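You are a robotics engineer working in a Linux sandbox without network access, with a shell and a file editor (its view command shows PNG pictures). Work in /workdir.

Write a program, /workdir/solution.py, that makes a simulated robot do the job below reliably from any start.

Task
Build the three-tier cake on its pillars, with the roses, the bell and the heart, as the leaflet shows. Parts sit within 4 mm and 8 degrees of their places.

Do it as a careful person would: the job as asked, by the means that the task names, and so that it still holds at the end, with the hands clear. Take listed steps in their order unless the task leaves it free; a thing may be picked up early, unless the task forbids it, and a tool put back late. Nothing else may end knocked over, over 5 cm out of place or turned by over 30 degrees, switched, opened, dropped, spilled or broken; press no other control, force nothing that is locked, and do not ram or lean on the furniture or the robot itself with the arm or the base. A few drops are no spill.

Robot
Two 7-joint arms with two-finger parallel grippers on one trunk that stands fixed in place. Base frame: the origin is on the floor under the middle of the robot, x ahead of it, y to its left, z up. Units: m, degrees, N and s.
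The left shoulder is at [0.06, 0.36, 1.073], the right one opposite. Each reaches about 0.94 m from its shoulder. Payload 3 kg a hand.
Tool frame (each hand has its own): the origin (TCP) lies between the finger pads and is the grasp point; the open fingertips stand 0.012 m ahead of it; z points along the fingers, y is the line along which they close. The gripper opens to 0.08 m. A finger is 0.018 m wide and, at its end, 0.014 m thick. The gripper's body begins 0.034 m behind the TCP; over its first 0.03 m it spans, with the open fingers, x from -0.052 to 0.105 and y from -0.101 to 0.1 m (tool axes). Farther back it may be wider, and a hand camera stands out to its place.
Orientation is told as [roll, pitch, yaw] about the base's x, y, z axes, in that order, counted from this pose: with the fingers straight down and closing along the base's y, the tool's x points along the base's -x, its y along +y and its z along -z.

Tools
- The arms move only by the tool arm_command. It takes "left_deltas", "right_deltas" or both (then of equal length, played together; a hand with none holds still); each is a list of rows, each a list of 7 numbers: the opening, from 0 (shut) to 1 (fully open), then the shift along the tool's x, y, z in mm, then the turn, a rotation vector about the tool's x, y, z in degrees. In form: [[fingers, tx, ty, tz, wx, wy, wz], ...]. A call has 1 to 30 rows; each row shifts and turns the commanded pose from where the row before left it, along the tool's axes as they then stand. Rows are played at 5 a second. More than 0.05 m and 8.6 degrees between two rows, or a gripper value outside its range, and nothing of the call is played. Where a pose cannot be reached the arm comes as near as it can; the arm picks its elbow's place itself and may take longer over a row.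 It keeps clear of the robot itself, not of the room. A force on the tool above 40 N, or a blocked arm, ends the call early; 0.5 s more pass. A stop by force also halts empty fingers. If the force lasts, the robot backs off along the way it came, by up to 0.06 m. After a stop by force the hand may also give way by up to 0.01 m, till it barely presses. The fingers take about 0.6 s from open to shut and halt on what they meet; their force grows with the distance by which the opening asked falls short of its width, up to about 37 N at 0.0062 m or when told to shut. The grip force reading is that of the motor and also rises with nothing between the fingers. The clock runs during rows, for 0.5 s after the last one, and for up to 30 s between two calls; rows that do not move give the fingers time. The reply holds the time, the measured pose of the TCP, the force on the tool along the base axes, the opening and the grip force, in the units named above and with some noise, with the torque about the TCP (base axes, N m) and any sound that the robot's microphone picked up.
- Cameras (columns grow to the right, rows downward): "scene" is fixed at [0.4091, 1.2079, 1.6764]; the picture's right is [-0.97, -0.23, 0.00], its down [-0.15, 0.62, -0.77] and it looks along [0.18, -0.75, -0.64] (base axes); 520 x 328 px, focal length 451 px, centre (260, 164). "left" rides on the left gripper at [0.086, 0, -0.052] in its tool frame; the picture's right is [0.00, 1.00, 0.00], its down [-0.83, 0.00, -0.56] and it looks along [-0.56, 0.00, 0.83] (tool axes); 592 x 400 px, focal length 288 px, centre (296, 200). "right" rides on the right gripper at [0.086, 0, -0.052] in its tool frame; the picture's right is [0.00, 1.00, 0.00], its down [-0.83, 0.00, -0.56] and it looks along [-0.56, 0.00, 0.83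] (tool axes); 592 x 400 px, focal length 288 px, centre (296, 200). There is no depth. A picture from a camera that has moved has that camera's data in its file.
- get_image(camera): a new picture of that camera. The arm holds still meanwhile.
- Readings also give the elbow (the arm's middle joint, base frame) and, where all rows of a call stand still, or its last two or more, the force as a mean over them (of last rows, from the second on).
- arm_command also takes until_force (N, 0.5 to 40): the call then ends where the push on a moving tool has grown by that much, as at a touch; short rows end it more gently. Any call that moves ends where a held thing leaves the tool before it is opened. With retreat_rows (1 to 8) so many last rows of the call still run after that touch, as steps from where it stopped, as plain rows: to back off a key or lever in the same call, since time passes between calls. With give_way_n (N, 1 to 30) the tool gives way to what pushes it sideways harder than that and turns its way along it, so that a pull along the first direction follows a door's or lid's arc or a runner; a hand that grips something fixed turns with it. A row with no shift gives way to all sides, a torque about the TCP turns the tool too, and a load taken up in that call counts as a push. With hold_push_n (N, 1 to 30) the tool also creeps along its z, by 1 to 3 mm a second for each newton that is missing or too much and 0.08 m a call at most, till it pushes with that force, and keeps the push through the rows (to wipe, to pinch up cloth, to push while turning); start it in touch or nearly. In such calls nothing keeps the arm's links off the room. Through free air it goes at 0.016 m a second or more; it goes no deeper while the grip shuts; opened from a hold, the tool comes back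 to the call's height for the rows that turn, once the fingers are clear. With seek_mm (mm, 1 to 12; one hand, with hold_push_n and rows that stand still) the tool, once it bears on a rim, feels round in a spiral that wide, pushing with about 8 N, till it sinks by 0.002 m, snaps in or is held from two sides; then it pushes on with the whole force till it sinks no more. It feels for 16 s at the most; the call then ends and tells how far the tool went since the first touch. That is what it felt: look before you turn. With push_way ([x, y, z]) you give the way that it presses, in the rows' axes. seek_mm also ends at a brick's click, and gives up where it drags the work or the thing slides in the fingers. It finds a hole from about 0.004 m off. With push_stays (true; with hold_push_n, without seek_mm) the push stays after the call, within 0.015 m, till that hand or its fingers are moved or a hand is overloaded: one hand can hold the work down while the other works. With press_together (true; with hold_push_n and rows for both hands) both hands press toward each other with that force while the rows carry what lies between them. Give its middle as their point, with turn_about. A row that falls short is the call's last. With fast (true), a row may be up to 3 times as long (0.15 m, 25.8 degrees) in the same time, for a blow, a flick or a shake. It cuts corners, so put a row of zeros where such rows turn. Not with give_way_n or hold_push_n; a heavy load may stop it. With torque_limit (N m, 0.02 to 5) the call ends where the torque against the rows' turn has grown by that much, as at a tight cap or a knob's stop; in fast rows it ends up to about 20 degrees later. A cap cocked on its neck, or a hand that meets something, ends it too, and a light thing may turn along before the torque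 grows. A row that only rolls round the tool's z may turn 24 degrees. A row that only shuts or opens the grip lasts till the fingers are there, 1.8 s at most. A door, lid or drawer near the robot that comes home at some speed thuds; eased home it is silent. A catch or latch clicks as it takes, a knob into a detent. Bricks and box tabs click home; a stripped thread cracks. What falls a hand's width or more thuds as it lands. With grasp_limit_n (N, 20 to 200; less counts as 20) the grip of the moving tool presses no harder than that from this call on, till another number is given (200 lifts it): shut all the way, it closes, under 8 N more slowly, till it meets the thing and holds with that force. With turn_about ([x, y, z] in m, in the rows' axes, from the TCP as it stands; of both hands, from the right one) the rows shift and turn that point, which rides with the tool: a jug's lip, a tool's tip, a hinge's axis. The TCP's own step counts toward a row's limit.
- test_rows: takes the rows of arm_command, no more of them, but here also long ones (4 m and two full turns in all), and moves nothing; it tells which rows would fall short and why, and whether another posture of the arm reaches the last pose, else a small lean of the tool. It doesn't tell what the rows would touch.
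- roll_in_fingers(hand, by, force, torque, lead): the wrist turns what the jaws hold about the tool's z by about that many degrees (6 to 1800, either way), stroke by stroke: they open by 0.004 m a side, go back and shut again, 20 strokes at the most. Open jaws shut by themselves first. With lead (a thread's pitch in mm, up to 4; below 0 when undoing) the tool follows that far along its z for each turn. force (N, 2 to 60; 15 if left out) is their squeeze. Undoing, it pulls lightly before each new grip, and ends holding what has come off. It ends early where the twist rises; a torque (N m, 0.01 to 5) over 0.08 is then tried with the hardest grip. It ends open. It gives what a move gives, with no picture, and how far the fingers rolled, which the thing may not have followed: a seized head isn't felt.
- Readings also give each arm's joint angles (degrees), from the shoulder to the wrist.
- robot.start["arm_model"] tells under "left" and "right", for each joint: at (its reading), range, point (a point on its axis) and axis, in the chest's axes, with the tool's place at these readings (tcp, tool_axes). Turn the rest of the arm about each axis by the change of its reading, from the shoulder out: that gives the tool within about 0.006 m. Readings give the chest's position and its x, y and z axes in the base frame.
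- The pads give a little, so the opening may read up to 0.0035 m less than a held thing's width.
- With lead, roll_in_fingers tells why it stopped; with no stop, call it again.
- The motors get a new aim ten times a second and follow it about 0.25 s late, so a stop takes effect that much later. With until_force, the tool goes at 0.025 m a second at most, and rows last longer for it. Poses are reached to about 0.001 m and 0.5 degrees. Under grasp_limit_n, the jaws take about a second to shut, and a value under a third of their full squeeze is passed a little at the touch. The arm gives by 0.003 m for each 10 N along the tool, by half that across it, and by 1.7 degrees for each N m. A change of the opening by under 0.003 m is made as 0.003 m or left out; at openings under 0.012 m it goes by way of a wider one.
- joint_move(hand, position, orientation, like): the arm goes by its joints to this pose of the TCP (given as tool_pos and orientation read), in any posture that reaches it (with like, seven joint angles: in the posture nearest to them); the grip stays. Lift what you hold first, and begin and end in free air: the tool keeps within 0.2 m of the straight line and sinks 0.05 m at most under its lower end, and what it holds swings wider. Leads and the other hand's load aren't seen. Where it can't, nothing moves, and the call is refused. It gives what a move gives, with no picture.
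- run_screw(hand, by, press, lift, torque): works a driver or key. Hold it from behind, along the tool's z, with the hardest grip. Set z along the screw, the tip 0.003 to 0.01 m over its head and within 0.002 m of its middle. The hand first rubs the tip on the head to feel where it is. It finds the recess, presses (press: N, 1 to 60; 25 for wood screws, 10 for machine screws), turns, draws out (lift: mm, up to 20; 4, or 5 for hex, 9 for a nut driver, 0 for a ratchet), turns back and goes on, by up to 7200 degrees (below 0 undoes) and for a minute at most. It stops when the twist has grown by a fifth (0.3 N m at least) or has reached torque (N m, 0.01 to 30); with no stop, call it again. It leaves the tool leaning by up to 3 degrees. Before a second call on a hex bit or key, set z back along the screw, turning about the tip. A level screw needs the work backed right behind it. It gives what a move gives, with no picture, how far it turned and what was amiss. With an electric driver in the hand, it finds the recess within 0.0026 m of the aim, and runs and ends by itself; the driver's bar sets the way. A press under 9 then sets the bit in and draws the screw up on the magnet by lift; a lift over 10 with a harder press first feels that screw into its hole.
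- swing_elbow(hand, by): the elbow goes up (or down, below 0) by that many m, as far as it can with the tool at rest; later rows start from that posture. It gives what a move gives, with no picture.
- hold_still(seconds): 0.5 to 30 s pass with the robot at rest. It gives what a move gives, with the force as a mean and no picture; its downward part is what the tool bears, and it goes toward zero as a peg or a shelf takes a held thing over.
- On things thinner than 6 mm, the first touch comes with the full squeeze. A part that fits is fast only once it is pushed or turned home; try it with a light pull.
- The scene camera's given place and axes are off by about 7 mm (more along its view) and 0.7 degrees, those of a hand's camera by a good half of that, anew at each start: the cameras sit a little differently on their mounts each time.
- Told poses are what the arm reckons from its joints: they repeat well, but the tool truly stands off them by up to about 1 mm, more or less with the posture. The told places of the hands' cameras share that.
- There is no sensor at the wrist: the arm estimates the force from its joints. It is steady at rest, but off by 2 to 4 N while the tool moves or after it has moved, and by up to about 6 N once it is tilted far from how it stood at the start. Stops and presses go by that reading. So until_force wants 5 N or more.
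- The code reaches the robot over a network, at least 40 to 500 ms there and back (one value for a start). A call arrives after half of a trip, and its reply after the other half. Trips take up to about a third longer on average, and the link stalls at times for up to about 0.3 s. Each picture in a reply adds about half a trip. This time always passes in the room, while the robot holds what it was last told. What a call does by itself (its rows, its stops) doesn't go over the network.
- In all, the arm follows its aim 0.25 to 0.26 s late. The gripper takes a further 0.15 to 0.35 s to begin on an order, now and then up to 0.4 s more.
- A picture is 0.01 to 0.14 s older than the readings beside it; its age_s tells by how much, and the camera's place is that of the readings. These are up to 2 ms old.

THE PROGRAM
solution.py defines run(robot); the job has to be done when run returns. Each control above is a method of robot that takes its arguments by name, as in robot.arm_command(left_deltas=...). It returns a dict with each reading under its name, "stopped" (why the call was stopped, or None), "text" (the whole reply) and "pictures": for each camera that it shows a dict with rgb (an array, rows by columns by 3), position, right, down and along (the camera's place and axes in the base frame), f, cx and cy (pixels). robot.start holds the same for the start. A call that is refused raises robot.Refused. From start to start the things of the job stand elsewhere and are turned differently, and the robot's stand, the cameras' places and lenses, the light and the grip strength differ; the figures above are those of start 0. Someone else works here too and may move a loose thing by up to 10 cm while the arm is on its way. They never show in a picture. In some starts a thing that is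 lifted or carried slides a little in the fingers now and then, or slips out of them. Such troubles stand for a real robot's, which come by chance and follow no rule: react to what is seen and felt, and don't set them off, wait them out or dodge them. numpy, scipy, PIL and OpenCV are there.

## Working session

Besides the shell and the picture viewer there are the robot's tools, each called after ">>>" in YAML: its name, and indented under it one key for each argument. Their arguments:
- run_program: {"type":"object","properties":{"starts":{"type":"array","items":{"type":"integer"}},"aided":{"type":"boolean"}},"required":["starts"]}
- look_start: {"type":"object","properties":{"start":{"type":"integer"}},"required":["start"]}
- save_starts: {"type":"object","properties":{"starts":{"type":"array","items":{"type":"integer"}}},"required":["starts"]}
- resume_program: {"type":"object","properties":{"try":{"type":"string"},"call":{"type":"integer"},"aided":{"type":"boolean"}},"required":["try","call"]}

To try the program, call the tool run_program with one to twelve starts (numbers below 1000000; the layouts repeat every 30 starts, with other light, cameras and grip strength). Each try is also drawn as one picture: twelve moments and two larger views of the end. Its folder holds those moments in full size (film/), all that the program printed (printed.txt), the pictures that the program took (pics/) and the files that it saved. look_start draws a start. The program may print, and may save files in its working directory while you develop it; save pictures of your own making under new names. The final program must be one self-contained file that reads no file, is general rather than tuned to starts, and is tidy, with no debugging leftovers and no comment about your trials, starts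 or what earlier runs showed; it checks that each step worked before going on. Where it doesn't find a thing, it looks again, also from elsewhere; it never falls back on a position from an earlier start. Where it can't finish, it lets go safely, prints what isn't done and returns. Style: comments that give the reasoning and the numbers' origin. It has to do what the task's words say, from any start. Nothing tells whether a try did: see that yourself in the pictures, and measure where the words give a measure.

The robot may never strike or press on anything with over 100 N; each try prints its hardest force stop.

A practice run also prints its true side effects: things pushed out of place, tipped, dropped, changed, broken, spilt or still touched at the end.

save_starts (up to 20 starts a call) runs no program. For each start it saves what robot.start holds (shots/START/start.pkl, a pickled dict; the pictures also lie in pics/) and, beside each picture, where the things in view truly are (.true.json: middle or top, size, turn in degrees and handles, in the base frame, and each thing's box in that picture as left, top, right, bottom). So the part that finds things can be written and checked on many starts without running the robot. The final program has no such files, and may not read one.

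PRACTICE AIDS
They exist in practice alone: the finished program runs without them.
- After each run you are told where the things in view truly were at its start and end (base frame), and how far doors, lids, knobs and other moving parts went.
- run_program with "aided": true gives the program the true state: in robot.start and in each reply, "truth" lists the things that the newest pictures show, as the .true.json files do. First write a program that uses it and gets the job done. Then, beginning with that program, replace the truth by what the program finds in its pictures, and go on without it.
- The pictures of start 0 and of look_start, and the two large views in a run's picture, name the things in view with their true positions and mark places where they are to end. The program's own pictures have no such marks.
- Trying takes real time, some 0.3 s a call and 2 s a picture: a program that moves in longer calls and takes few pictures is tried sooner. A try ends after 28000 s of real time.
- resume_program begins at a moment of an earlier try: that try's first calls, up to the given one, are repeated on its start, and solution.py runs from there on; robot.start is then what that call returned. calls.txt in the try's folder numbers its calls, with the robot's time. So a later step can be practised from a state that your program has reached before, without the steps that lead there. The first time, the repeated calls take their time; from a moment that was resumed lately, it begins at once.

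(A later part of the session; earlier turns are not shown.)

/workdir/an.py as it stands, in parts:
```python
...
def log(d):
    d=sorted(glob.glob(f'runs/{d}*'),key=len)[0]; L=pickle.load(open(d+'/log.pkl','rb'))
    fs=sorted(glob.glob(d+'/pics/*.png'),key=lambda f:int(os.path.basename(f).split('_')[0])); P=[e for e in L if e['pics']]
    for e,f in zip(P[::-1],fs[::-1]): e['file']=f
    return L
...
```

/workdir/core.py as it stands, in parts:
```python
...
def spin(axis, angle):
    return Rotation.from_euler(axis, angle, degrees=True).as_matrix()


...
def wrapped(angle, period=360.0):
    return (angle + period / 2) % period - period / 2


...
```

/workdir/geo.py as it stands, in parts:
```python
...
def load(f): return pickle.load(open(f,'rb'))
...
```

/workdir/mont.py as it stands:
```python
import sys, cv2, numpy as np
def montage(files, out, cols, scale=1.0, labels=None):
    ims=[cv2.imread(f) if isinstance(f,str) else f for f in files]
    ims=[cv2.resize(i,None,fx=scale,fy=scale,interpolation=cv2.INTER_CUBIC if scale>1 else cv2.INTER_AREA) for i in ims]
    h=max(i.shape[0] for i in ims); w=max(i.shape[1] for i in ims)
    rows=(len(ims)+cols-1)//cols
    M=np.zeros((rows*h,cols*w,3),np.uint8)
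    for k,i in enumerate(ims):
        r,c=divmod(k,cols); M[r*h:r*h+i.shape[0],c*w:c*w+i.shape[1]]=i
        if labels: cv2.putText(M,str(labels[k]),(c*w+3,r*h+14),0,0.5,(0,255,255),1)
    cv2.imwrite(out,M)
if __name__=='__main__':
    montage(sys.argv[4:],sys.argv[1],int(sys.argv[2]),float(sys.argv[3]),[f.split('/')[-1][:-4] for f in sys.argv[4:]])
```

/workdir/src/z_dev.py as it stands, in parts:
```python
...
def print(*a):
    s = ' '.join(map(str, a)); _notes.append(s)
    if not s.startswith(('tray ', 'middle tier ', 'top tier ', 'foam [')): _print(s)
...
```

```bash
cd /workdir && sed -n 1,300p src/d_job.py
```

```text
# ---------------------------------------------------------------- the job

class Job:
    def __init__(self, robot):
        self.robot = robot
        self.left, self.right = Hand(robot, 'left'), Hand(robot, 'right')
        self.mount = np.zeros(7)
        self.table = 0.74        # a usual height to begin the search with; survey() measures it
        self.edge = None
        self.cake = None         # the top of the highest tier that is in its place
        self.holes = BOTTOM_HOLES
        self.foam = self.foam_home = None
        self.twists = {}         # of the roses by which the foam was drawn, against the foam
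        self.tray = self.tray_home = None
        self.hole_radius = 0.003
        self.hanging = 0.012     # how far the fingers, or the part in them, reach below the TCP

    # ---- looking ----

    def look(self):
        return View(self.robot.get_image(camera='left')['pictures']['left'], self.mount)

    def travel(self, point, axes):
        """Takes the left hand there over everything on the table."""
        left = self.left
        tallest = self.cake.at[2] + LONG_PILLAR.top - LONG_PILLAR.depth if self.cake else 0
        height = max(tallest + 0.02 + self.hanging, point[2]) if flat(point - left.at) > 0.01 else point[2]
        poses = [(at_height(left.at, height), left.axes)] if left.at[2] < height - 0.005 else []
        yaw = wrapped(np.degrees(np.arctan2(-axes[0, 1], axes[1, 1])) + 30) - 30
        if abs(yaw - left.yaw()) > 150:    # the short way round might lead past the wrist's stop
            poses.append((at_height((left.at + point) / 2, height), upright((yaw + left.yaw()) / 2)))
        if point[2] < height:
            poses.append((at_height(point, height), axes))
        left.move(*poses, (point, axes))

    def park(self):
        """Takes the left hand into free air, and its arm back into its first posture."""
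        self.travel(LEFT_PARK, upright(0))
        self.left.swing((LEFT_PARK, upright(0)), self.left.first_posture)

    def locate(self, name, near, offset, find):
        """Finds a thing from `offset` in its own frame; failing that, from higher up and aside."""
        detours = [(-0.06, 0, 0.1), (-0.08, 0.15, 0.14), (-0.08, -0.15, 0.14), (-0.16, 0, 0.14)]
        detour = None
        for _ in range(9):
            point = near(*offset) + (detour or 0.0)
            self.travel(within_reach(at_height(point, min(point[2], 1.15))), upright(wrapped(near.yaw, 180)))
            place = find(self.look(), near)
            if place is None:
                if not detours:
                    break
                detour = detours.pop(0)
            elif detour is None and flat(place.at - near.at) < 0.03:
                return place
            else:
                near, detour = place, None
        raise Trouble(f'the {name} was not found')

    def locate_tier(self, name, near, pattern, doubt=0.0):
        def find(view, near):
            match = match_tier(view, pattern, near, 0.3, 5, doubt=doubt)
            return match and match.place
        return self.locate(name, near, (0, 0, 0.12), find)

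    def check_cake(self):
        """Finds the cake again. Roses tell its place less exactly than the bare holes did before."""
        def find(view, near):
            match = match_tier(view, self.holes, near, 0.3, 4, roses=True)
            return match and match.place
        if self.holes is None:
            cake = self.locate_top(self.cake)
        else:
            cake = self.locate('cake', self.cake, (-0.025, 0, 0.16), find)
        if flat(cake.at - self.cake.at) > 0.002 or abs(cake.yaw - self.cake.yaw) > 2:
            self.cake = cake

    def locate_foam(self):
        def find(view, near):
            match = match_foam(view, near, 0.3)
            return match and match.place
        self.foam = self.locate('foam', self.foam, (-0.06, 0, 0.15), find)

    def locate_tray(self):
        self.tray = self.locate('tray', self.tray, (-0.1, 0, 0.27),
                                lambda view, near: find_tray(view, near, 0.11, 30))

    def survey(self):
        """Finds the bottom tier, and uses its holes to learn how the left camera really sits."""
        self.right.move((RIGHT_PARK, upright(0)))
        doubt = 0.024    # in height: the table's and, until it is calibrated, the camera's
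        guess = Place(at_height(self.left.at + [0.1, 0, 0], self.table + BOTTOM_HEIGHT), 0)
        self.cake = self.locate_tier('bottom tier', guess, BOTTOM_HOLES, doubt)
        for _ in range(3):
            sightings = []
            # Turns about two different axes tell the camera's shift from its tilt.
            for yaw, lean, distance in ((0, -8, 0.1), (70, 0, 0.11), (50, 28, 0.1), (0, 30, 0.15),
                                        (-50, 28, 0.1), (-80, 0, 0.11), (0, 0, 0.17)):
                axes = upright(yaw, lean)
                self.left.move((self.cake.at - distance * axes[:, 2], axes))
                view = self.look()
                match = match_tier(view, BOTTOM_HOLES, self.cake, 0.2, 5, doubt=doubt)
                if match:
                    sightings.append((view, match))
            if len(sightings) >= 5:
                mount, cake, error = calibrate(sightings, self.cake)
                if error < 1.5:
                    break
            self.cake = self.locate_tier('bottom tier', self.cake, BOTTOM_HOLES, doubt)
        else:
            raise Trouble('the camera could not be calibrated')
        self.mount, self.cake, self.table = mount, cake, cake.at[2] - BOTTOM_HEIGHT

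        for ahead in (0.2, 0.3, 0.4):
            spot = at_height(cake.at - [ahead + 0.05, 0, 0], self.table)
            self.travel(spot + [0.03, 0, 0.2], upright(0, -30))
            self.edge = find_table_edge(self.look(), spot)
            if self.edge:
                break
        else:
            raise Trouble("the table's edge was not found")

        # The foam and the tray are looked for on either side of the cake.
        self.foam = Place(at_height(cake.at - [0, 0.3, 0], self.table + FOAM_HEIGHT), 0)
        self.locate_foam()
        self.foam_home = self.foam

    # ---- the foam ----

    def draw_foam_near(self):
        """Draws the foam by a front rose until the left hand reaches all that stands in it."""
        left = self.left
        for _ in range(3):
            start = self.foam
            if reach(start(*LONG_PILLAR.slots[-1])) < LEANING_REACH:
                return
            slot, shift = plan_foam_drag(start, self.cake.at, self.edge)
            held = self.grasp(LARGE_ROSE, slot, 0, lean_for(start(*slot)))
            if held:
                left.slide([(left.at + shift, left.axes)], 0.008)
                self.foam = Place(start.at + shift, start.yaw)
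            self.let_go(LARGE_ROSE)
            self.locate_foam()
            if held:
                self.twists[slot] = self.twists.get(slot, 0) + start.yaw - self.foam.yaw
        raise Trouble('the foam could not be drawn near enough')

    def put_foam_back(self):
        """Pushes the foam home with both open fingers, which hold its turn."""
        left, home = self.left, self.foam_home
        left.opening = FULL_OPENING
        for _ in range(4):
            self.locate_foam()
            start = self.foam
            print('foam', home.local(start.at).round(3), round(start.yaw - home.yaw))
            if flat(start.at - home.at) < 0.043 and abs(start.yaw - home.yaw) < 20:
                return
            way = plan_foam_push(start, home)
            # The line of the push should pass between the fingers and through the foam's middle.
            ahead, aside, _ = start.local(way[-1].at)
            behind = (-FOAM_HALF[0] - 0.009, np.clip(-FOAM_HALF[0] * aside / ahead, -0.04, 0.04), -0.001)
            self.travel(start(*behind) - 0.012 * heading(start.yaw) + 0.03 * UP, upright(start.yaw))
            if left.feel((left.at - 0.03 * UP, left.axes), 0.005):
                left.slide([(place(*behind), upright(place.yaw)) for place in way], 0.005)
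                left.shift(-0.01 * heading(way[-1].yaw))
                self.foam = way[-1]
        raise Trouble('the foam is not back in its place')

    # ---- the small parts ----

    def grasp(self, part, slot, turn, lean):
        """Shuts the fingers on the part in the foam; says whether they hold it."""
        left = self.left
        point, axes = self.foam(*slot, part.grip - FOAM_DEPTH), upright(self.foam.yaw + turn, lean)
        left.opening = part.width + 0.018
        height = self.foam.at[2] + LONG_PILLAR.top - FOAM_DEPTH + 0.035
        left.move((at_height(left.at, height), axes), (at_height(point, height), axes))
        if foam_has_moved(self.look(), self.foam, self.foam(*slot)):
            print('foam has moved')
            return False
        left.move((point + UP * (part.top - part.grip + 0.02), axes))
        if not left.feel((point, axes), 0.005):
            return False
        if not left.is_at((point, axes), 0.0008):
            left.move((point, axes))
        left.pinch(part.width)
        return self.holds(part)

    def holds(self, part):
        return abs(self.left.width - part.width) < 0.004

    def let_go(self, part):
        """Opens just enough to clear the part, but not its neighbours, and rises off it."""
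        self.left.grip(part.width + 0.008)
        self.hanging = 0.012
        self.left.shift(UP * (part.top - part.grip + 0.03), step=0.015)

    def take(self, part, slot, turn, lean):
        """Lifts the part out of the foam. Returns where its tip is in the tool's frame."""
        left = self.left
        for _ in range(4):
            self.locate_foam()
            if self.grasp(part, slot, turn, lean):
                self.hanging = part.grip + 0.015
                left.play(left.rows([(left.at + UP * (FOAM_DEPTH + HOVER), left.axes)], 0.008))
                # However the part leans, its tip has risen straight out of the hole. Measuring that
                # hole as the one in the cake will be measured cancels the camera's errors.
                view = self.look()
                holes = find_holes(view, self.foam(*slot), 0.01)
                tip = at_height(holes[0] if len(holes) else self.foam(*slot), left.at[2] - part.grip)
                off = find_tip(view, tip, part.hole)
                slid = -off[2]
                if self.holds(part) and slid < 0.004:
                    return left.axes.T @ (tip + off - left.at)
                print('slid at the lift', part.name, round(slid * 1000), round(left.width * 1000))
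                if self.holds(part):    # by its very top: it goes back for a new grip
                    left.feel((left.at - UP * (HOVER + FOAM_DEPTH - slid - 0.003), left.axes), 0.002, 5)
            self.let_go(part)
        raise Trouble(f'the {part.name} could not be taken')

    def enter(self, part, mouth, axes):
        """Feels the tip into a hole, at whose mouth it is with the hand at `mouth`; says if it is in.

        At 5 mm a second the late stop adds 4 N at most. The second push is for a tip that has only
        glanced off the rim. A stem that leans in the fingers would bind further down, so the last
        part of the way is left to its weight; the fingertips stay 3 mm over the icing.
        """
        left = self.left
        left.settle((mouth + 0.006 * UP, axes))
        deep = (mouth - UP * min(0.018, part.grip - 0.015), axes)
        for _ in range(2):
            if not left.play(left.rows([deep], 0.001), until_force=5):
                break
        return left.at[2] < mouth[2] - 0.012

    def check_seat(self, part, mouth):
        """A rose that is in its hole shows its head over it; any other part hides the hole."""
        for _ in range(2):
            view = self.look()
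            if part in (LARGE_ROSE, SMALL_ROSE):
                if any(flat(rose[:3] - mouth) < 0.006 for rose in find_roses(view, mouth - UP * part.depth, 0.03)):
                    return
            elif not len(find_holes(view, mouth, 0.008)):
                return
            print('seat unsure', part.name)
            self.left.shift([-0.02, 0, 0.04])
        raise Trouble(f'the {part.name} is not in its hole')

    def insert(self, part, hole, turn, lean, tip):
        left = self.left
        # The pointed tips find a hole from 1.5 mm off. One camera can't tell a tip that is further
        # ahead from one that is higher, so after a miss the hole is felt for in that direction first.
        nudges = [(0, 0), (0, 0), (1, 0), (-1, 0), (2, 0), (-2, 0), (0, 1), (0, -1), (3, 0), (-3, 0)]
        for nudge in nudges:
            axes = upright(self.cake.yaw + turn, lean)
            self.travel(self.cake(*hole, HOVER) - axes @ tip, axes)
            view = self.look()
            if not self.holds(part):
                raise Trouble(f'the {part.name} has slipped out')
            holes = find_holes(view, self.cake(*hole), 0.014)
            if not len(holes):
                print('no hole', part.name)
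                self.check_cake()
                continue
            off = find_tip(view, left.at + left.axes @ tip, part.hole)
            if np.linalg.norm(off) > 0.003:
                print('slid on the way', part.name, (off * 1000).round())
            mouth = holes[0, :3] - axes @ (tip + 0.002 * np.array([*nudge, 0])) - off
            left.move((at_height(mouth, left.at[2]), axes))
            if self.enter(part, mouth, axes):
                self.let_go(part)
                return self.check_seat(part, holes[0, :3])
            print('missed', part.name, hole)
            left.shift(0.015 * UP, step=0.006)
        raise Trouble(f'the {part.name} did not go into its hole')

    def set_part(self, part, slot, hole, turn=0):
        """Takes a part from its slot to its hole. The hand is turned by `turn` against both."""
        lean = lean_for(self.foam(*slot), self.cake(*hole))
        tip = self.take(part, slot, turn + self.twists.get(slot, 0), lean)
        try:
            self.insert(part, hole, turn, lean, tip)
        except Trouble:
            if self.holds(part):    # it goes back into the foam
                axes = upright(self.foam.yaw + turn, lean)
                self.travel(self.foam(*slot, HOVER) - axes @ tip, axes)
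                self.enter(part, self.foam(*slot, 0.004) - axes @ tip, axes)
                self.let_go(part)
            raise

    def set_roses(self, part):
        for slot, hole in zip(part.slots, self.holes[4:8, :2]):
            self.set_part(part, slot, hole)

    def set_long_pillars(self):
        # Far holes first, so the camera never hangs over a pillar; and the pillar nearest to the
        # cake first, as the hand's body reaches over the cake while taking it. For the farthest
        # pillars the hand turns, so that it leans straight away from the shoulder.
        for slot, hole, turn in zip(LONG_PILLAR.slots, self.holes[:4, :2], (0, 0, -30, -30)):
            self.set_part(LONG_PILLAR, slot, hole, turn)
```

```bash
cd /workdir && sed -n 301,580p src/d_job.py
```

```text
    def set_short_pillars(self):
        # Only along its diagonal is there room for the fingers between the small roses. Turned to
        # the right, the hand's body points at the cake, so then it takes the pillars far from it.
        for index, hole, turn in zip((3, 0, 1, 2), self.holes[:4, :2], (-45, 45, 45, -45)):
            self.set_part(SHORT_PILLAR, SHORT_PILLAR.slots[index], hole, turn)

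    # ---- the tray ----

    def move_tray(self, goal, hand_turn, beside_middle=False, slack=0.015):
        """Pinches the tray's front wall and slides it to `goal`, keeping clear of the cake."""
        def pinch(tray, lift=0.0):
            # While the middle tier is there, the wall is free only near its right end, and the
            # hand leans to lift its camera over the cake. Fingertips are 6 mm down the wall.
            axes = upright(tray.yaw + hand_turn, -25 * beside_middle)
            return tray(0.0013 - TRAY_HALF[0], -0.1045 * beside_middle, 0.0065 + lift), axes

        def on_the_way(share):
            # A tray that is turned lags in the pinch, so it gets more room in the middle of its way.
            # There its front is also raised a little, lest the hand press it onto the table.
            middle = np.sin(np.pi * share)
            room = 0.01 + 0.0005 * abs(goal.yaw - self.tray.yaw) * middle
            return pinch(clear_of_cake(self.tray.towards(goal, share), self.cake.at, room), 0.0015 * middle)

        left = self.left
        for _ in range(4):
            left.opening = 0.026
            self.travel(*pinch(self.tray, 0.025))
            if left.feel(pinch(self.tray), 0.005):
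                left.grip(0, grasp_limit_n=200)
                if 0.001 < left.width < 0.006:
                    left.slide([on_the_way(share) for share in np.linspace(0, 1, 17)[1:]], 0.012)
                    self.tray = goal
                left.grip(0.026)
            left.shift(0.03 * UP)
            self.locate_tray()
            print('tray', (1000 * (self.tray.at - goal.at)[:2]).round(), round(self.tray.yaw - goal.yaw))
            if flat(self.tray.at - goal.at) < slack and abs(self.tray.yaw - goal.yaw) < 330 * slack:
                return
        raise Trouble('the tray could not be moved')

    def bring_tray(self, yaw, hand_turn, beside_middle=False):
        """Brings the tray as near to the right arm as the table's edge and the cake allow."""
        if self.tray is None:
            self.tray = Place(at_height(self.cake.at + [0, 0.32, 0], self.table + TRAY_RIM), 0)
        self.locate_tray()
        self.tray_home = self.tray_home or self.tray
        spot = Place([self.edge + OVERHANG_MARGIN, self.cake.at[1], self.tray.at[2]], yaw)
        self.move_tray(clear_of_cake(spot, self.cake.at), hand_turn, beside_middle)

    def put_tray_back(self):
        """Turns the tray back first, away from the cake, and then pushes it straight home."""
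        home = Place(self.tray_home.at + [0, 0.01, 0], self.tray_home.yaw)
        self.locate_tray()
        self.move_tray(Place([self.tray.at[0], *home.at[1:]], home.yaw), 90, slack=0.03)
        self.move_tray(home, 90, slack=0.025)

    # ---- the upper tiers ----

    def sight_tier(self, tier, feet):
        """The middle of the top of a tier whose feet are expected at `feet`, and the place of its feet.

        The top tier's one hole gives its distance by its size, but neither its turn nor its tilt.
        """
        view, top = self.look(), feet.raised(tier.height)
        if tier is MIDDLE:
            match = match_tier(view, MIDDLE_HOLES, top, 0.08, 2)
            if match:
                top, axis = tier_in_space(view, match)
                return top.at, Place(top.at - tier.height * axis, top.yaw)
        else:
            holes = find_holes(view, top.at, 0.025)
            if len(holes) == 1:
                hole = view.at + (holes[0, :3] - view.at) * self.hole_radius / holes[0, 4]
                self.seen_radius = holes[0, 4]
                return hole, Place(holes[0, :3] - tier.height * UP, feet.yaw)
        raise Trouble(f'the {tier.name} is not where it should be')

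    def locate_on_tray(self, tier):
        near = Place(at_height(self.tray(*tier.on_tray), self.table + RISER + tier.height), self.tray.yaw)
        if tier is MIDDLE:
            top = self.locate_tier(tier.name, near, MIDDLE_HOLES)
        else:
            top = self.locate_top(near)
        return Place(top(z=-tier.height), top.yaw)

    def locate_top(self, near):
        def find(view, near):
            holes = find_holes(view, near.at, 0.04)
            return Place(holes[0, :3], near.yaw) if len(holes) == 1 else None
        return self.locate(TOP.name, near, (0.02, 0, 0.07), find)

    def take_up(self, cradle, feet):
        """Slides the fingers under the tier and lifts it off its riser. Returns where it stood."""
        tier, inside = cradle.tier, np.array(cradle.tier.inside)
        cradle.go(0.03, at=feet(z=-0.002))
        cradle.go(0.02, back=0.025)
        for tries_left in (2, 1, 0):
            _, seen = self.sight_tier(tier, feet)
            feet = Place(at_height(seen.at, feet.at[2]), seen.yaw)
            cradle.go(0.006, at=feet(z=-0.002), yaw=feet.yaw, back=0)
            cradle.go(0.002, inside=inside)
            _, before = self.sight_tier(tier, feet)
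            cradle.go(0.003, at=feet(z=0.009))
            _, after = self.sight_tier(tier, cradle.feet())
            lean = after.at - before.at
            print(tier.name, 'pushed', (1000 * (before.at - feet.at)).round(1), 'lean', (1000 * lean).round(1))
            if flat(lean) < 0.0014 or tier is MIDDLE or not tries_left:
                break
            # Its top leans toward a finger that has not got in far enough.
            cradle.go(0.003, at=feet(z=-0.002))
            cradle.go(0.003, inside=(-0.001, -0.001))
            inside[np.argmin([lean @ heading(feet.yaw + turn) for turn in cradle.turns])] += 0.0012
        # Clear of the riser, the fingers go in fully.
        cradle.go(0.006, at=feet(z=0.02), pitch=cradle.low_pitch())
        cradle.go(0.002, inside=(Cradle.SNUG, Cradle.SNUG))
        cradle.go(0.012, at=feet(z=0.07), pitch=(tier.carrying, tier.carrying))
        self.sight_tier(tier, cradle.feet())
        if tier is TOP:
            self.hole_radius = self.seen_radius
        return feet

    def set_down(self, cradle, seat):
        """Lowers the tier's sockets onto the pegs and draws the fingers out from under it."""
        tier, hover = cradle.tier, PEG + 0.003
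        # The right fingers are over roses and stay above them. The left ones, between roses, go on
        # down, so the tier drops onto the pegs on their side first.
        over_roses = cradle.depth() - tier.room + 0.0003
        for x, y, yaw in ((0, 0, 0), (0, 0, 2.5), (0, 0, -2.5), (0.002, 0, 0), (-0.002, 0, 0),
                          (0, 0.002, 0), (0, -0.002, 0), (0, 0, 5), (0, 0, -5)):
            cradle.go(0.004, at=at_height(cradle.hold.at, seat.at[2] + hover), rise=(0, 0))
            for _ in range(3):
                _, seen = self.sight_tier(tier, cradle.feet())
                off, turn = at_height(seat(x, y) - seen.at, 0), seat.yaw + yaw - seen.yaw
                if flat(off) < 0.0006 and abs(turn) < 0.7:
                    break
                cradle.go(0.002, at=cradle.hold.at + off, yaw=cradle.hold.yaw + turn)
            cradle.go(0.0015, rise=(over_roses - hover, over_roses - hover))
            cradle.go(0.0015, rise=(-0.0005 - hover, over_roses - hover))
            top, _ = self.sight_tier(tier, seat.raised(0.003))
            print(tier.name, 'down', (1000 * (top - seat(z=tier.height))).round(1))
            cradle.go(0.002, inside=(-0.003, -0.01))
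            top, _ = self.sight_tier(tier, seat)
            print(tier.name, 'free', (1000 * (top - seat(z=tier.height))).round(1))
            if top[2] < seat.at[2] + tier.height + PEG / 2 and flat(top - seat.at) < 0.005:
                return
            cradle.go(0.002, rise=(-0.002 - hover, over_roses - 0.001 - hover))
            cradle.go(0.002, inside=(Cradle.SNUG, Cradle.SNUG))
        raise Trouble(f'the {tier.name} did not go onto its pillars')

    def centre(self, cradle, seat):
        """On their way out the right fingers drag the tier to the end of its 2 mm of play. Their
        ends push its plate back to the middle, while the left camera watches from above."""
        tier, way = cradle.tier, heading(cradle.hold.yaw + cradle.turns[1])
        ahead, _, up = spin('y', tier.carrying) @ ([0.012, 0, 0] - Cradle.CORNER[::-1])
        cradle.go(0.006, back=0.025)
        cradle.go(0.02, at=seat.at, rise=(0.09, PLATE - up), inside=(-0.02, -ahead - 0.007), back=0)
        depth = -0.001
        for _ in range(4):
            _, feet = self.sight_tier(tier, seat)
            short = (seat.at - feet.at) @ way
            print(tier.name, 'short', (1000 * short).round(1), (1000 * (feet.at - seat.at)).round(1))
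            if short < 0.0007:
                break
            if cradle.hold.inside[1] > -ahead - 0.006:
                depth = min(depth + short, 0.002)
            cradle.go(0.0015, inside=(-0.02, depth - ahead))
        cradle.go(0.006, inside=(-0.02, -ahead - 0.015))

    def abandon(self, cradle, feet):
        """Stands a tier that still lies on the fingers back on its riser, and draws them out."""
        tier = cradle.tier
        if min(cradle.hold.inside) > 0:
            if cradle.hold.at[2] > feet.at[2] + 0.02:
                cradle.go(0.004, at=cradle.hold.at + 0.03 * UP, rise=(0, 0))
                cradle.go(0.012, at=at_height(feet.at, cradle.hold.at[2]), yaw=feet.yaw)
                cradle.go(0.012, at=feet(z=0.02), pitch=cradle.low_pitch())
                cradle.go(0.002, inside=tier.inside)
            cradle.go(0.003, at=feet(z=-0.002), pitch=tier.pitch)
        cradle.go(0.006, back=0.04)

    def withdraw(self):
        """Takes both hands away from a tier, the right one first, back along its fingers."""
        left, right = self.left, self.right
        right.shift(-0.13 * right.axes[:, 2])
        right.shift(0.06 * UP)
        right.swing((RIGHT_READY, upright(0)), right.first_posture)
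        right.move((RIGHT_PARK, upright(0)))
        over = at_height(left.at, max(left.at[2] + 0.04, self.cake.at[2] + 0.05))
        left.move((over, left.axes), (over - [0.05, 0, 0], upright(60)))
        self.park()

    def reach_for(self, tier, turns, postures):
        """Brings both hands over the tier on the tray. Returns them and the place of its feet."""
        feet = self.locate_on_tray(tier)
        cradle = Cradle((self.left, self.right), tier, turns,
                        Hold(feet(z=0.08), feet.yaw, tier.pitch, (-0.001, -0.001), (0, 0), 0.08))
        self.left.opening = self.right.opening = FULL_OPENING
        self.travel(at_height(cradle.aims[0][0], 1.0), upright(feet.yaw + turns[0] + 180))
        self.left.swing(cradle.aims[0], postures[0])
        self.right.move((RIGHT_READY, upright(0)))
        self.right.swing(cradle.aims[1], postures[1])
        return cradle, feet

    def is_still_there(self, tier, feet):
        try:
            return flat(self.sight_tier(tier, feet)[0] - feet.at) < 0.015
        except Trouble:
            return False

    def set_tier(self, tier, tray_yaw, hand_turn, turns, postures):
        for _ in range(3):
            self.bring_tray(tray_yaw, hand_turn, beside_middle=tier is MIDDLE)
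            self.check_cake()
            cradle, feet = self.reach_for(tier, turns, postures)
            if self.is_still_there(tier, feet):
                break
            print('tier has moved')
            self.withdraw()
        else:
            raise Trouble(f'the {tier.name} does not stay where it is')
        seat = self.cake.raised(tier.storey)
        try:
            feet = self.take_up(cradle, feet)
            high = seat(z=PEG + 0.03)
            cradle.go(0.012, at=at_height(cradle.hold.at, high[2]))
            cradle.go(0.012, at=high, yaw=seat.yaw)
            self.set_down(cradle, seat)
        except Trouble:
            self.abandon(cradle, feet)
            self.withdraw()
            raise
        self.cake = seat.raised(tier.height)
        self.centre(cradle, seat)
        self.withdraw()

    def set_middle_tier(self):
        self.set_tier(MIDDLE, 35, 90, (-98, 42), ([-41, 30, 9, 134, 72, 48, 22], [29, 80, 40, 66, -60, 9, -180]))
        self.holes = MIDDLE_HOLES
        self.cake = self.locate_tier(MIDDLE.name, self.cake, self.holes)

    def set_top_tier(self):
        turn = min(65, 66 - self.cake.yaw)
        self.set_tier(TOP, 15 - turn, -90, (turn - 150, turn),
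                      ([-12, 49, -5, 94, 40, 80, 25], [55, 76, -2, 51, -72, 18, -91]))
        self.holes = None
        self.cake = self.locate_top(self.cake)

    def steps(self):
        return [
            ('finding the bottom tier', self.survey),
            ('drawing the foam nearer', self.draw_foam_near),
            ('the bell', lambda: self.set_part(BELL, BELL.slots[0], (0, 0))),
            ('the large roses', lambda: self.set_roses(LARGE_ROSE)),
            ('the long pillars', self.set_long_pillars),
            ('the middle tier', self.set_middle_tier),
            ('the small roses', lambda: self.set_roses(SMALL_ROSE)),
            ('the short pillars', self.set_short_pillars),
            ('the top tier', self.set_top_tier),
            ('the heart', lambda: self.set_part(HEART, HEART.slots[0], (0, 0), 90)),
            ('putting the tray back', self.put_tray_back),
            ('putting the foam back', self.put_foam_back),
        ]


def run(robot):
    job = Job(robot)
    steps = job.steps()
    for index, (name, step) in enumerate(steps):
        try:
            step()
        except (Trouble, robot.Refused) as trouble:
            print(f'Stopped: {trouble}. Not done: ' + ', '.join(name for name, _ in steps[index:]))
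            return
    job.park()
    print('The cake is built.')
```

```bash
cd /workdir && cat an.py ev.py; ls runs | tail -30; for s in 31 48 57; do tail -n 6 runs/038_start$s/printed.txt; done
```

```text
import pickle,glob,os,cv2,numpy as np
from core import *
from mont import montage
np.set_printoptions(precision=4,suppress=True,linewidth=170)
def log(d):
    d=sorted(glob.glob(f'runs/{d}*'),key=len)[0]; L=pickle.load(open(d+'/log.pkl','rb'))
    fs=sorted(glob.glob(d+'/pics/*.png'),key=lambda f:int(os.path.basename(f).split('_')[0])); P=[e for e in L if e['pics']]
    for e,f in zip(P[::-1],fs[::-1]): e['file']=f
    return L
def view(e):
    c=list(e['pics'])[0]; return View(dict(e['pics'][c],rgb=cv2.imread(e['file'])[...,::-1].copy()),e['state']['mount'])
def pics(L,*keys): return [e for e in L if e['pics'] and all(k in e['stack'] for k in keys)]
def show(es,out='v/a.png',cols=4,sc=0.7,crop=None):
    ims=[cv2.imread(e['file'])[::-1,::-1].copy() for e in es]
    if crop: ims=[i[crop[0]:crop[1],crop[2]:crop[3]].copy() for i in ims]
    montage(ims,out,cols,sc,[str(e['n']) for e in es])
def truth(e,name): return [t for t in e.get('truth',[]) if name in t['name']]
def pose(e,h): return np.array(e[h+'_tool_pos']),Rotation.from_euler('xyz',e[h+'_orientation'],degrees=True).as_matrix()@FINGERS_DOWN
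def cradle_report(d,name):
    L=log(d)
    for e,f in zip(L,L[1:]):
        if 'cradle' in e and 'cradle' in f and e['stack'][0]=='go' and e['loc']['tier'].startswith(name) and truth(e,name+' cake'):
            t=truth(e,name+' cake')[0]; aims=f['cradle'][3]; o=''
            for h,a in zip(('left','right'),aims):
                p,R=pose(e,h); o+=f" {h[0]} {((p-a[0])*1000).round(1)} {np.degrees(Rotation.from_matrix(a[1].T@R).magnitude()):.1f} F{np.round(e[h+'_force']).astype(int)}"
            tier=MIDDLE if name=='middle' else TOP; rim=np.sqrt(tier.plate**2-tier.opening**2/4); a=aims[0]; z=a[1][:,2]*[1,1,0]; z/=np.linalg.norm(z)
            c=a[0]+a[1]@[0.009,0,0.012-tier.under+f['cradle'][2]]+rim*z+UP*(tier.height/2-FEET)
            print(e['n'],((t['centre']-c)*1000).round().astype(int),t['yaw'],t['tilt'],o,'j6',round(e['right_joint angles'][5]),(e['stopped'] or '')[:30])
TN={'large rose':'large sugar','small rose':'small sugar','bell':'bell','heart':'heart','short pillar':'short pillar','long pillar':'long pillar'}
def held(e):
    p,R,w=e['hand']; part=[q for q in PARTS if q.name==e['loc']['part']][0]
    t=min(truth(e,TN[part.name]),key=lambda t:np.linalg.norm(t['centre']-p),default=None)
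    if t is None or np.linalg.norm(t['centre']-p)>0.05: return None
    d=(t['centre']-(p-UP*(part.grip-part.top/2)))*1000; yaw=np.degrees(np.arctan2(-R[0,1],R[1,1]))
    return (spin('z',-yaw)@d).round().astype(int).tolist(),t['tilt']
"""ev.py RUN : worst errors of each kind of part against its place on the bottom tier, from the newest truth"""
from an import *
import sys
def ev(d):
    L=pickle.load(open(d+'/log.pkl','rb')); T=[e['truth'] for e in L if e.get('truth')][::-1]
    b=next(t for ts in T for t in ts if 'bottom' in t['name']); B_=Place(b['centre'],b['yaw']+90); o=''
    for name,offs,z in (('bell',[(0,0)],0.809),('large sugar',BOTTOM_HOLES[4:8,:2],0.806),('long pillar',BOTTOM_HOLES[:4,:2],0.802),('middle cake',[(0,0)],0.868),('small sugar',MIDDLE_HOLES[4:8,:2],0.893),('short pillar',MIDDLE_HOLES[:4,:2],0.895),('top cake',[(0,0)],0.949),('heart',[(0,0)],0.982)):
        E_=[]
        for off in offs:
            p=at_height(B_(*off),z); t=next((t for ts in T for t in ts if name in t['name'] and np.linalg.norm(t['centre']-p)<0.025),None)
            if t: E_.append((flat(t['centre']-p)*1000,abs(t['centre'][2]-z)*1000,t['tilt'],abs(wrapped(t['yaw']-b['yaw'],90 if 'cake' in name else 180)) if name in('heart','middle cake','top cake') else 0))
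        o+=f' {name.split()[0]}{len(E_)}:'+('/'.join(f'{v:.0f}' for v in np.max(E_,0)) if E_ else '-')
    st=L[-1]['state']
    for k in ('tray','foam'):
        if k+'_home' in st: o+=f' {k} {flat(st[k][0]-st[k+"_home"][0])*1000:.0f}/{st[k][1]-st[k+"_home"][1]:.0f}'
    ent=[e for e in L if e['stack'][0]=='enter']
    print(d.split('start')[1],o,'stops',sum(bool(e['stopped']) for e in ent))
for d in sorted(glob.glob(f'runs/{sys.argv[1]}_*'),key=lambda d:int(d.split('start')[1])): ev(d)
035_start10
035_start16
035_start20
036_start31
036_start32
036_start34
036_start35
036_start36
036_start37
036_start38
036_start39
036_start41
036_start43
036_start45
036_start47
037_start35
037_start36
037_start43
038_start31
038_start32
038_start38
038_start48
038_start51
038_start52
038_start53
038_start54
038_start56
038_start57
038_start58
038_start59
  170 ['set_part', 'set_long_pillars'] long pillar stopped in row 5 (left hand): the held thing left the tool; the comman [2. 0. 1.]
slid at the lift long pillar 0 9
Stopped: the left hand did not get to [ 0.593 -0.178  0.87 ] (None). Not done: the heart, putting the tray back, putting the foam back
calls 472
slid on the way small rose [ 0. -0.  4.]
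Stopped: the left hand did not get to [0.73  0.214 1.063] (None). Not done: the heart, putting the tray back, putting the foam back
calls 481
Stopped: the left hand did not get to [ 0.664 -0.098  0.91 ] (None). Not done: putting the foam back
calls 513
```

View /workdir/start0/pics/000_scene.png

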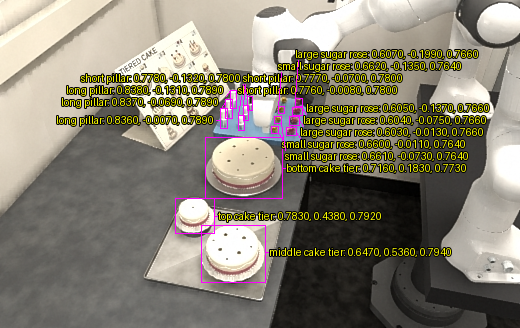

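```bash
cd /workdir && cat > t30.py <<'E'
from an import *
import sys
for d in sorted(glob.glob(f'runs/{sys.argv[1]}_*'),key=lambda d:int(d.split('start')[1])):
    L=pickle.load(open(d+'/log.pkl','rb')); o=''
    names=list(dict.fromkeys(e['state']['step'] for e in L))
    for k,n in enumerate(names):
        J=np.array([e['left_joint angles'] for e in L if e['state']['step']==n and 'left_joint angles' in e])
        o+=f' {k}:{J[:,0].min():.0f}..{J[:,0].max():.0f}'
    print(d.split('start')[1],o)
E
python3 t30.py 038; python3 - <<'E'
import pickle
s=pickle.load(open('/workdir/shots/0/start.pkl','rb'))
print([j['range'] for j in s['arm_model']['left']['joints']] if 'joints' in s['arm_model']['left'] else s['arm_model']['left'].keys())
E
```

```text
31  0:-37..42 1:21..25 2:-8..21 3:-12..37 4:-21..32 5:-69..14 6:9..46 7:-2..40 8:-61..11 9:38..86
32  0:-44..40 1:9..15 2:-14..9 3:-19..25 4:-29..24 5:-152..12 6:8..41 7:0..34 8:-60..10 9:31..64 10:10..108 11:8..61
38  0:-41..37 1:14..18 2:-10..14 3:-16..30 4:-24..27 5:-81..14 6:6..43 7:-2..35 8:-63..8 9:32..70 10:16..106 11:4..66
48  0:-41..40 1:18..21 2:-9..19 3:-14..34 4:-23..30 5:-74..13 6:9..45 7:-1..38 8:-61..8 9:34..86
51  0:-35..41 1:18..21 2:-5..18 3:-10..33 4:-17..28 5:-59..9 6:8..43 7:2..37 8:-58..12 9:34..77 10:43..90 11:7..123
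52  0:-36..42 1:15..20 2:-6..15 3:-10..32 4:-16..27 5:-62..10 6:9..43 7:3..36 8:-63..10 9:33..73 10:17..109 11:7..70
53  0:-39..38 1:13..18 2:-10..13 3:-15..30 4:-22..26 5:-66..10 6:8..43 7:1..36 8:-63..11 9:34..72 10:23..107 11:6..72
54  0:-40..39 1:16..20 2:-9..16 3:-11..35 4:-18..28 5:-69..13 6:9..44 7:0..38 8:-57..10 9:36..79 10:47..88 11:7..123
56  0:-41..39 1:14..19 2:-11..14 3:-17..29 4:-26..26 5:-78..13 6:9..44 7:1..37 8:-60..11 9:35..76 10:38..107 11:7..89
57  0:-35..38 1:11..17 2:-7..11 3:-13..28 4:-20..24 5:-58..10 6:9..41 7:3..34 8:-62..14 9:31..63 10:12..92 11:161..164
58  0:-40..42 1:11..17 2:-13..12 3:-18..29 4:-27..25 5:-81..14 6:10..44 7:1..36 8:-60..10 9:34..74 10:17..105 11:7..68
59  0:-39..40 1:12..18 2:-8..13 3:-13..29 4:-22..26 5:-69..13 6:10..42 7:3..35 8:-60..12 9:32..66 10:15..120 11:7..72
dict_keys(['at', 'range', 'point', 'axis', 'slides', 'tcp', 'tool_axes'])
```

```bash
cd /workdir && python3 - <<'E'
from an import *
L=log('038_start57')
for e in L:
    if e['state']['step'] in('putting the tray back','putting the foam back') and e['call']!='get_image':
        print(e['n'],e['stack'][:3],np.round(e['left_tool_pos'],3),np.round(e['left_orientation']).astype(int),np.round(e['left_joint angles']).astype(int))
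E
```

```text
488 ['move', 'travel', 'locate'] [0.511 0.487 1.021] [  0   0 -49] [ 47 -20 -60 137 -22  55 -48]
490 ['move', 'travel', 'move_tray'] [0.481 0.523 0.784] [ 0  0 41] [ 16  25 -30 143  39  20  -9]
491 ['feel', 'move_tray', 'put_tray_back'] [0.481 0.524 0.758] [ 0  0 41] [ 12  29 -25 141  44  18 -12]
492 ['grip', 'move_tray', 'put_tray_back'] [0.481 0.524 0.758] [ 0  0 41] [ 12  29 -25 141  44  17 -13]
493 ['slide', 'move_tray', 'put_tray_back'] [0.431 0.486 0.759] [ 0  0 92] [ 23  26 -30 150  57  15  31]
494 ['grip', 'move_tray', 'put_tray_back'] [0.43  0.487 0.759] [ 0  0 93] [ 23  26 -30 150  58  15  32]
495 ['move', 'shift', 'move_tray'] [0.431 0.486 0.789] [ 0  0 93] [ 32  21 -40 152  49  18  39]
496 ['move', 'travel', 'locate'] [0.478 0.488 1.023] [0 0 3] [ 56 -43 -67 140 -44  67  19]
498 ['move', 'travel', 'move_tray'] [0.43  0.486 0.783] [ 0  0 92] [ 32  22 -39 152  54  17  34]
499 ['feel', 'move_tray', 'put_tray_back'] [0.43  0.486 0.759] [ 0  0 92] [ 26  27 -33 149  61  16  28]
500 ['grip', 'move_tray', 'put_tray_back'] [0.43  0.486 0.759] [ 0  0 92] [ 26  27 -33 149  61  16  28]
501 ['slide', 'move_tray', 'put_tray_back'] [0.559 0.486 0.758] [ 0  0 93] [ 27  38 -36 128  50  28  44]
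502 ['grip', 'move_tray', 'put_tray_back'] [0.559 0.486 0.759] [ 0  0 93] [ 27  38 -36 128  50  28  44]
503 ['move', 'shift', 'move_tray'] [0.559 0.486 0.788] [ 0  0 93] [ 30  34 -40 130  46  31  47]
504 ['move', 'travel', 'locate'] [0.607 0.487 1.022] [0 0 3] [ 92 -27 -98 118 -31  62  11]
506 ['move', 'travel', 'locate'] [ 0.541 -0.062  0.911] [0 0 0] [ 164  -57 -108  102  -60   68   74]
508 ['move', 'travel', 'put_foam_back'] [ 0.43  -0.022  0.789] [0 0 0] [ 161  -57 -117  124  -72   51   90]
509 ['feel', 'put_foam_back', 'g'] [ 0.431 -0.021  0.759] [0 0 0] [ 161  -63 -118  122  -78   53   92]
510 ['slide', 'put_foam_back', 'g'] [ 0.531 -0.048  0.76 ] [ 0  0 -1] [ 164  -76 -113  102  -80   65   80]
511 ['slide', 'put_foam_back', 'g'] [ 0.562 -0.057  0.76 ] [ 0  0 -1] [ 164  -86 -106   95  -87   73   77]
512 ['move', 'shift', 'put_foam_back'] [ 0.554 -0.056  0.759] [ 0  0 -1] [ 163  -85 -107   97  -87   73   78]
513 ['move', 'travel', 'locate'] [ 0.576 -0.063  1.046] [ 0  0 -1] [164 -61 -93  88 -61  89  70]
```

```bash
cd /workdir && cat > t31.py <<'E'
from an import *
import sys
for d in sorted(glob.glob(f'runs/{sys.argv[1]}_*'),key=lambda d:int(d.split('start')[1])):
    L=pickle.load(open(d+'/log.pkl','rb')); T=[e['truth'] for e in L if e.get('truth')][::-1]
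    g=lambda n: next((t for ts in T for t in ts if n in t['name']),None)
    b,m,t=g('bottom'),g('middle cake'),g('top cake')
    yaw=b['yaw']+90; yaw=wrapped(yaw,90)
    c0=[e['state']['cake'] for e in L if e['state']['step']=='the long pillars'][-1]
    c1=[e['state']['cake'] for e in L if e['state']['step']=='the short pillars']
    if not c1: continue
    c1=c1[-1]; turn=min(65,66-c1[1])
    f=lambda v,a: (spin('z',-a)@np.array(v)*1000)[:2].round(1)
    print(d.split('start')[1],'yaw',round(c0[1]),'mid-bot (way mid)',f(np.subtract(m['centre'],b['centre']),c0[1]+42),'seen',f(c1[0]-c0[0],c0[1]+42),'| way top: mid-bot',f(np.subtract(m['centre'],b['centre']),c1[1]+turn),'top-mid',f(np.subtract(t['centre'],m['centre']),c1[1]+turn),'top-bot',f(np.subtract(t['centre'],b['centre']),c1[1]+turn), 'dyaw',round(wrapped(m['yaw']-b['yaw'],90),1),round(wrapped(t['yaw']-b['yaw'],90),1))
E
python3 t31.py 038; python3 t31.py 036; grep -h "short" runs/038_start5[1-4]/notes.txt
```

```text
31 yaw -9 mid-bot (way mid) [-0.8  0.5] seen [-1.   0.2] | way top: mid-bot [-0.6  0.8] top-mid [-0.6  0.8] top-bot [-1.1  1.7] dyaw 1.0 1.0
32 yaw -5 mid-bot (way mid) [-0.2  1.4] seen [-0.4  1.2] | way top: mid-bot [0.4 1.4] top-mid [-0.5  0.9] top-bot [-0.1  2.2] dyaw 0.0 0.0
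38 yaw 3 mid-bot (way mid) [ 0.7 -0.7] seen [1.4 0.2] | way top: mid-bot [ 0.4 -0.9] top-mid [-0.5 -1.3] top-bot [-0.1 -2.2] dyaw 0.0 0.0
48 yaw 4 mid-bot (way mid) [-0.7  0.7] seen [-1.2  0.6] | way top: mid-bot [-0.4  0.9] top-mid [ 0.4 -0.9] top-bot [0. 0.] dyaw 1.0 1.0
51 yaw 3 mid-bot (way mid) [0. 0.] seen [-0.1  0.1] | way top: mid-bot [0. 0.] top-mid [ 0.8 -1.8] top-bot [ 0.8 -1.8] dyaw -1.0 0.0
52 yaw 0 mid-bot (way mid) [1.3 1.5] seen [0.7 0.8] | way top: mid-bot [1.8 0.8] top-mid [0.5 1.3] top-bot [2.3 2.1] dyaw 1.0 1.0
53 yaw -3 mid-bot (way mid) [0.6 0.8] seen [-0.2  0. ] | way top: mid-bot [0.9 0.5] top-mid [-1.4  0.4] top-bot [-0.5  0.9] dyaw 0.0 2.0
54 yaw -1 mid-bot (way mid) [-0.1  1.4] seen [0.  1.5] | way top: mid-bot [0.5 1.3] top-mid [0.9 0.4] top-bot [1.4 1.8] dyaw 0.0 1.0
56 yaw -3 mid-bot (way mid) [0.6 0.8] seen [0.2 0.7] | way top: mid-bot [0.9 0.5] top-mid [-0.5  0.9] top-bot [0.4 1.4] dyaw 0.0 1.0
57 yaw 1 mid-bot (way mid) [-0.7 -0.7] seen [-0.4  0.7] | way top: mid-bot [-0.9 -0.4] top-mid [1.8 0.8] top-bot [0.9 0.4] dyaw 0.0 0.0
58 yaw -9 mid-bot (way mid) [-1.4 -0.3] seen [-1.6 -0.5] | way top: mid-bot [-1.4  0.3] top-mid [-1.1 -2. ] top-bot [-2.5 -1.7] dyaw 0.0 1.0
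59 yaw 4 mid-bot (way mid) [0. 0.] seen [-0.5  0.6] | way top: mid-bot [0. 0.] top-mid [-0.9 -0.4] top-bot [-0.9 -0.4] dyaw 1.0 2.0
32 yaw -5 mid-bot (way mid) [-0.2  1.4] seen [-1.1  0.6] | way top: mid-bot [0.4 1.4] top-mid [176.3 142.3] top-bot [176.6 143.7] dyaw 0.0 40.0
34 yaw 5 mid-bot (way mid) [0. 0.] seen [-0.2  0.7] | way top: mid-bot [0. 0.] top-mid [0.5 1.3] top-bot [0.5 1.3] dyaw 1.0 0.0
36 yaw -9 mid-bot (way mid) [-1.4 -0.3] seen [-0.2  0.3] | way top: mid-bot [-1.4  0.3] top-mid [1.1 1.9] top-bot [-0.3  2.2] dyaw 0.0 0.0
37 yaw -9 mid-bot (way mid) [0. 0.] seen [-0.3  0. ] | way top: mid-bot [0. 0.] top-mid [-0.8 -0.6] top-bot [-0.8 -0.6] dyaw 0.0 1.0
39 yaw 1 mid-bot (way mid) [0. 0.] seen [-0.4  0.3] | way top: mid-bot [0. 0.] top-mid [-0.4  0.9] top-bot [-0.4  0.9] dyaw 1.0 2.0
41 yaw 5 mid-bot (way mid) [0.1 1.4] seen [-0.4  1.3] | way top: mid-bot [0.5 1.3] top-mid [-0.4  0.9] top-bot [0.1 2.2] dyaw 1.0 1.0
43 yaw -6 mid-bot (way mid) [-0.6 -0.8] seen [-1.1  0.2] | way top: mid-bot [-0.9 -0.5] top-mid [-0.2  2.2] top-bot [-1.   1.7] dyaw 0.0 1.0
45 yaw -9 mid-bot (way mid) [-2.2  0.3] seen [-0.2 -0.2] | way top: mid-bot [-1.9  1.1] top-mid [ 1.9 -1.1] top-bot [0. 0.] dyaw -1.0 -1.0
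47 yaw -15 mid-bot (way mid) [-0.4 -0.9] seen [-0.5  0.1] | way top: mid-bot [-0.8 -0.6] top-mid [ 1.4 -0.1] top-bot [ 0.6 -0.8] dyaw -1.0 -2.0
middle tier short 1.4 [-1.8 -0.2 -0.2]
middle tier short 1.5 [-1.7 -0.3 -0.1]
middle tier short 0.1 [-0.5  0.3 -0.8]
top tier short 1.6 [-2.1 -0.8 -0. ]
top tier short 1.0 [-1.2 -0.5 -0. ]
top tier short 0.6 [-0.7 -0.4 -0. ]
middle tier short -0.3 [-0.3  0.8  0.2]
top tier short 1.4 [-1.7 -0.7 -0. ]
top tier short 1.1 [-1.2 -0.6 -0. ]
top tier short 0.4 [-0.5 -0.2 -0. ]
middle tier short 1.0 [-0.8 -0.6  0.7]
middle tier short 0.8 [-0.7 -0.4  0.7]
middle tier short 0.5 [-0.6 -0.1  0.6]
top tier short 0.6 [-0.8 -0.2 -0. ]
middle tier short 1.1 [-1.2 -0.3  0.3]
middle tier short 1.1 [-1.3 -0.2  0.3]
middle tier short 0.8 [-1.1 -0.1  0.4]
middle tier short 0.7 [-1.1  0.1  0.3]
top tier short -0.8 [-0.3  1.  -0. ]
```

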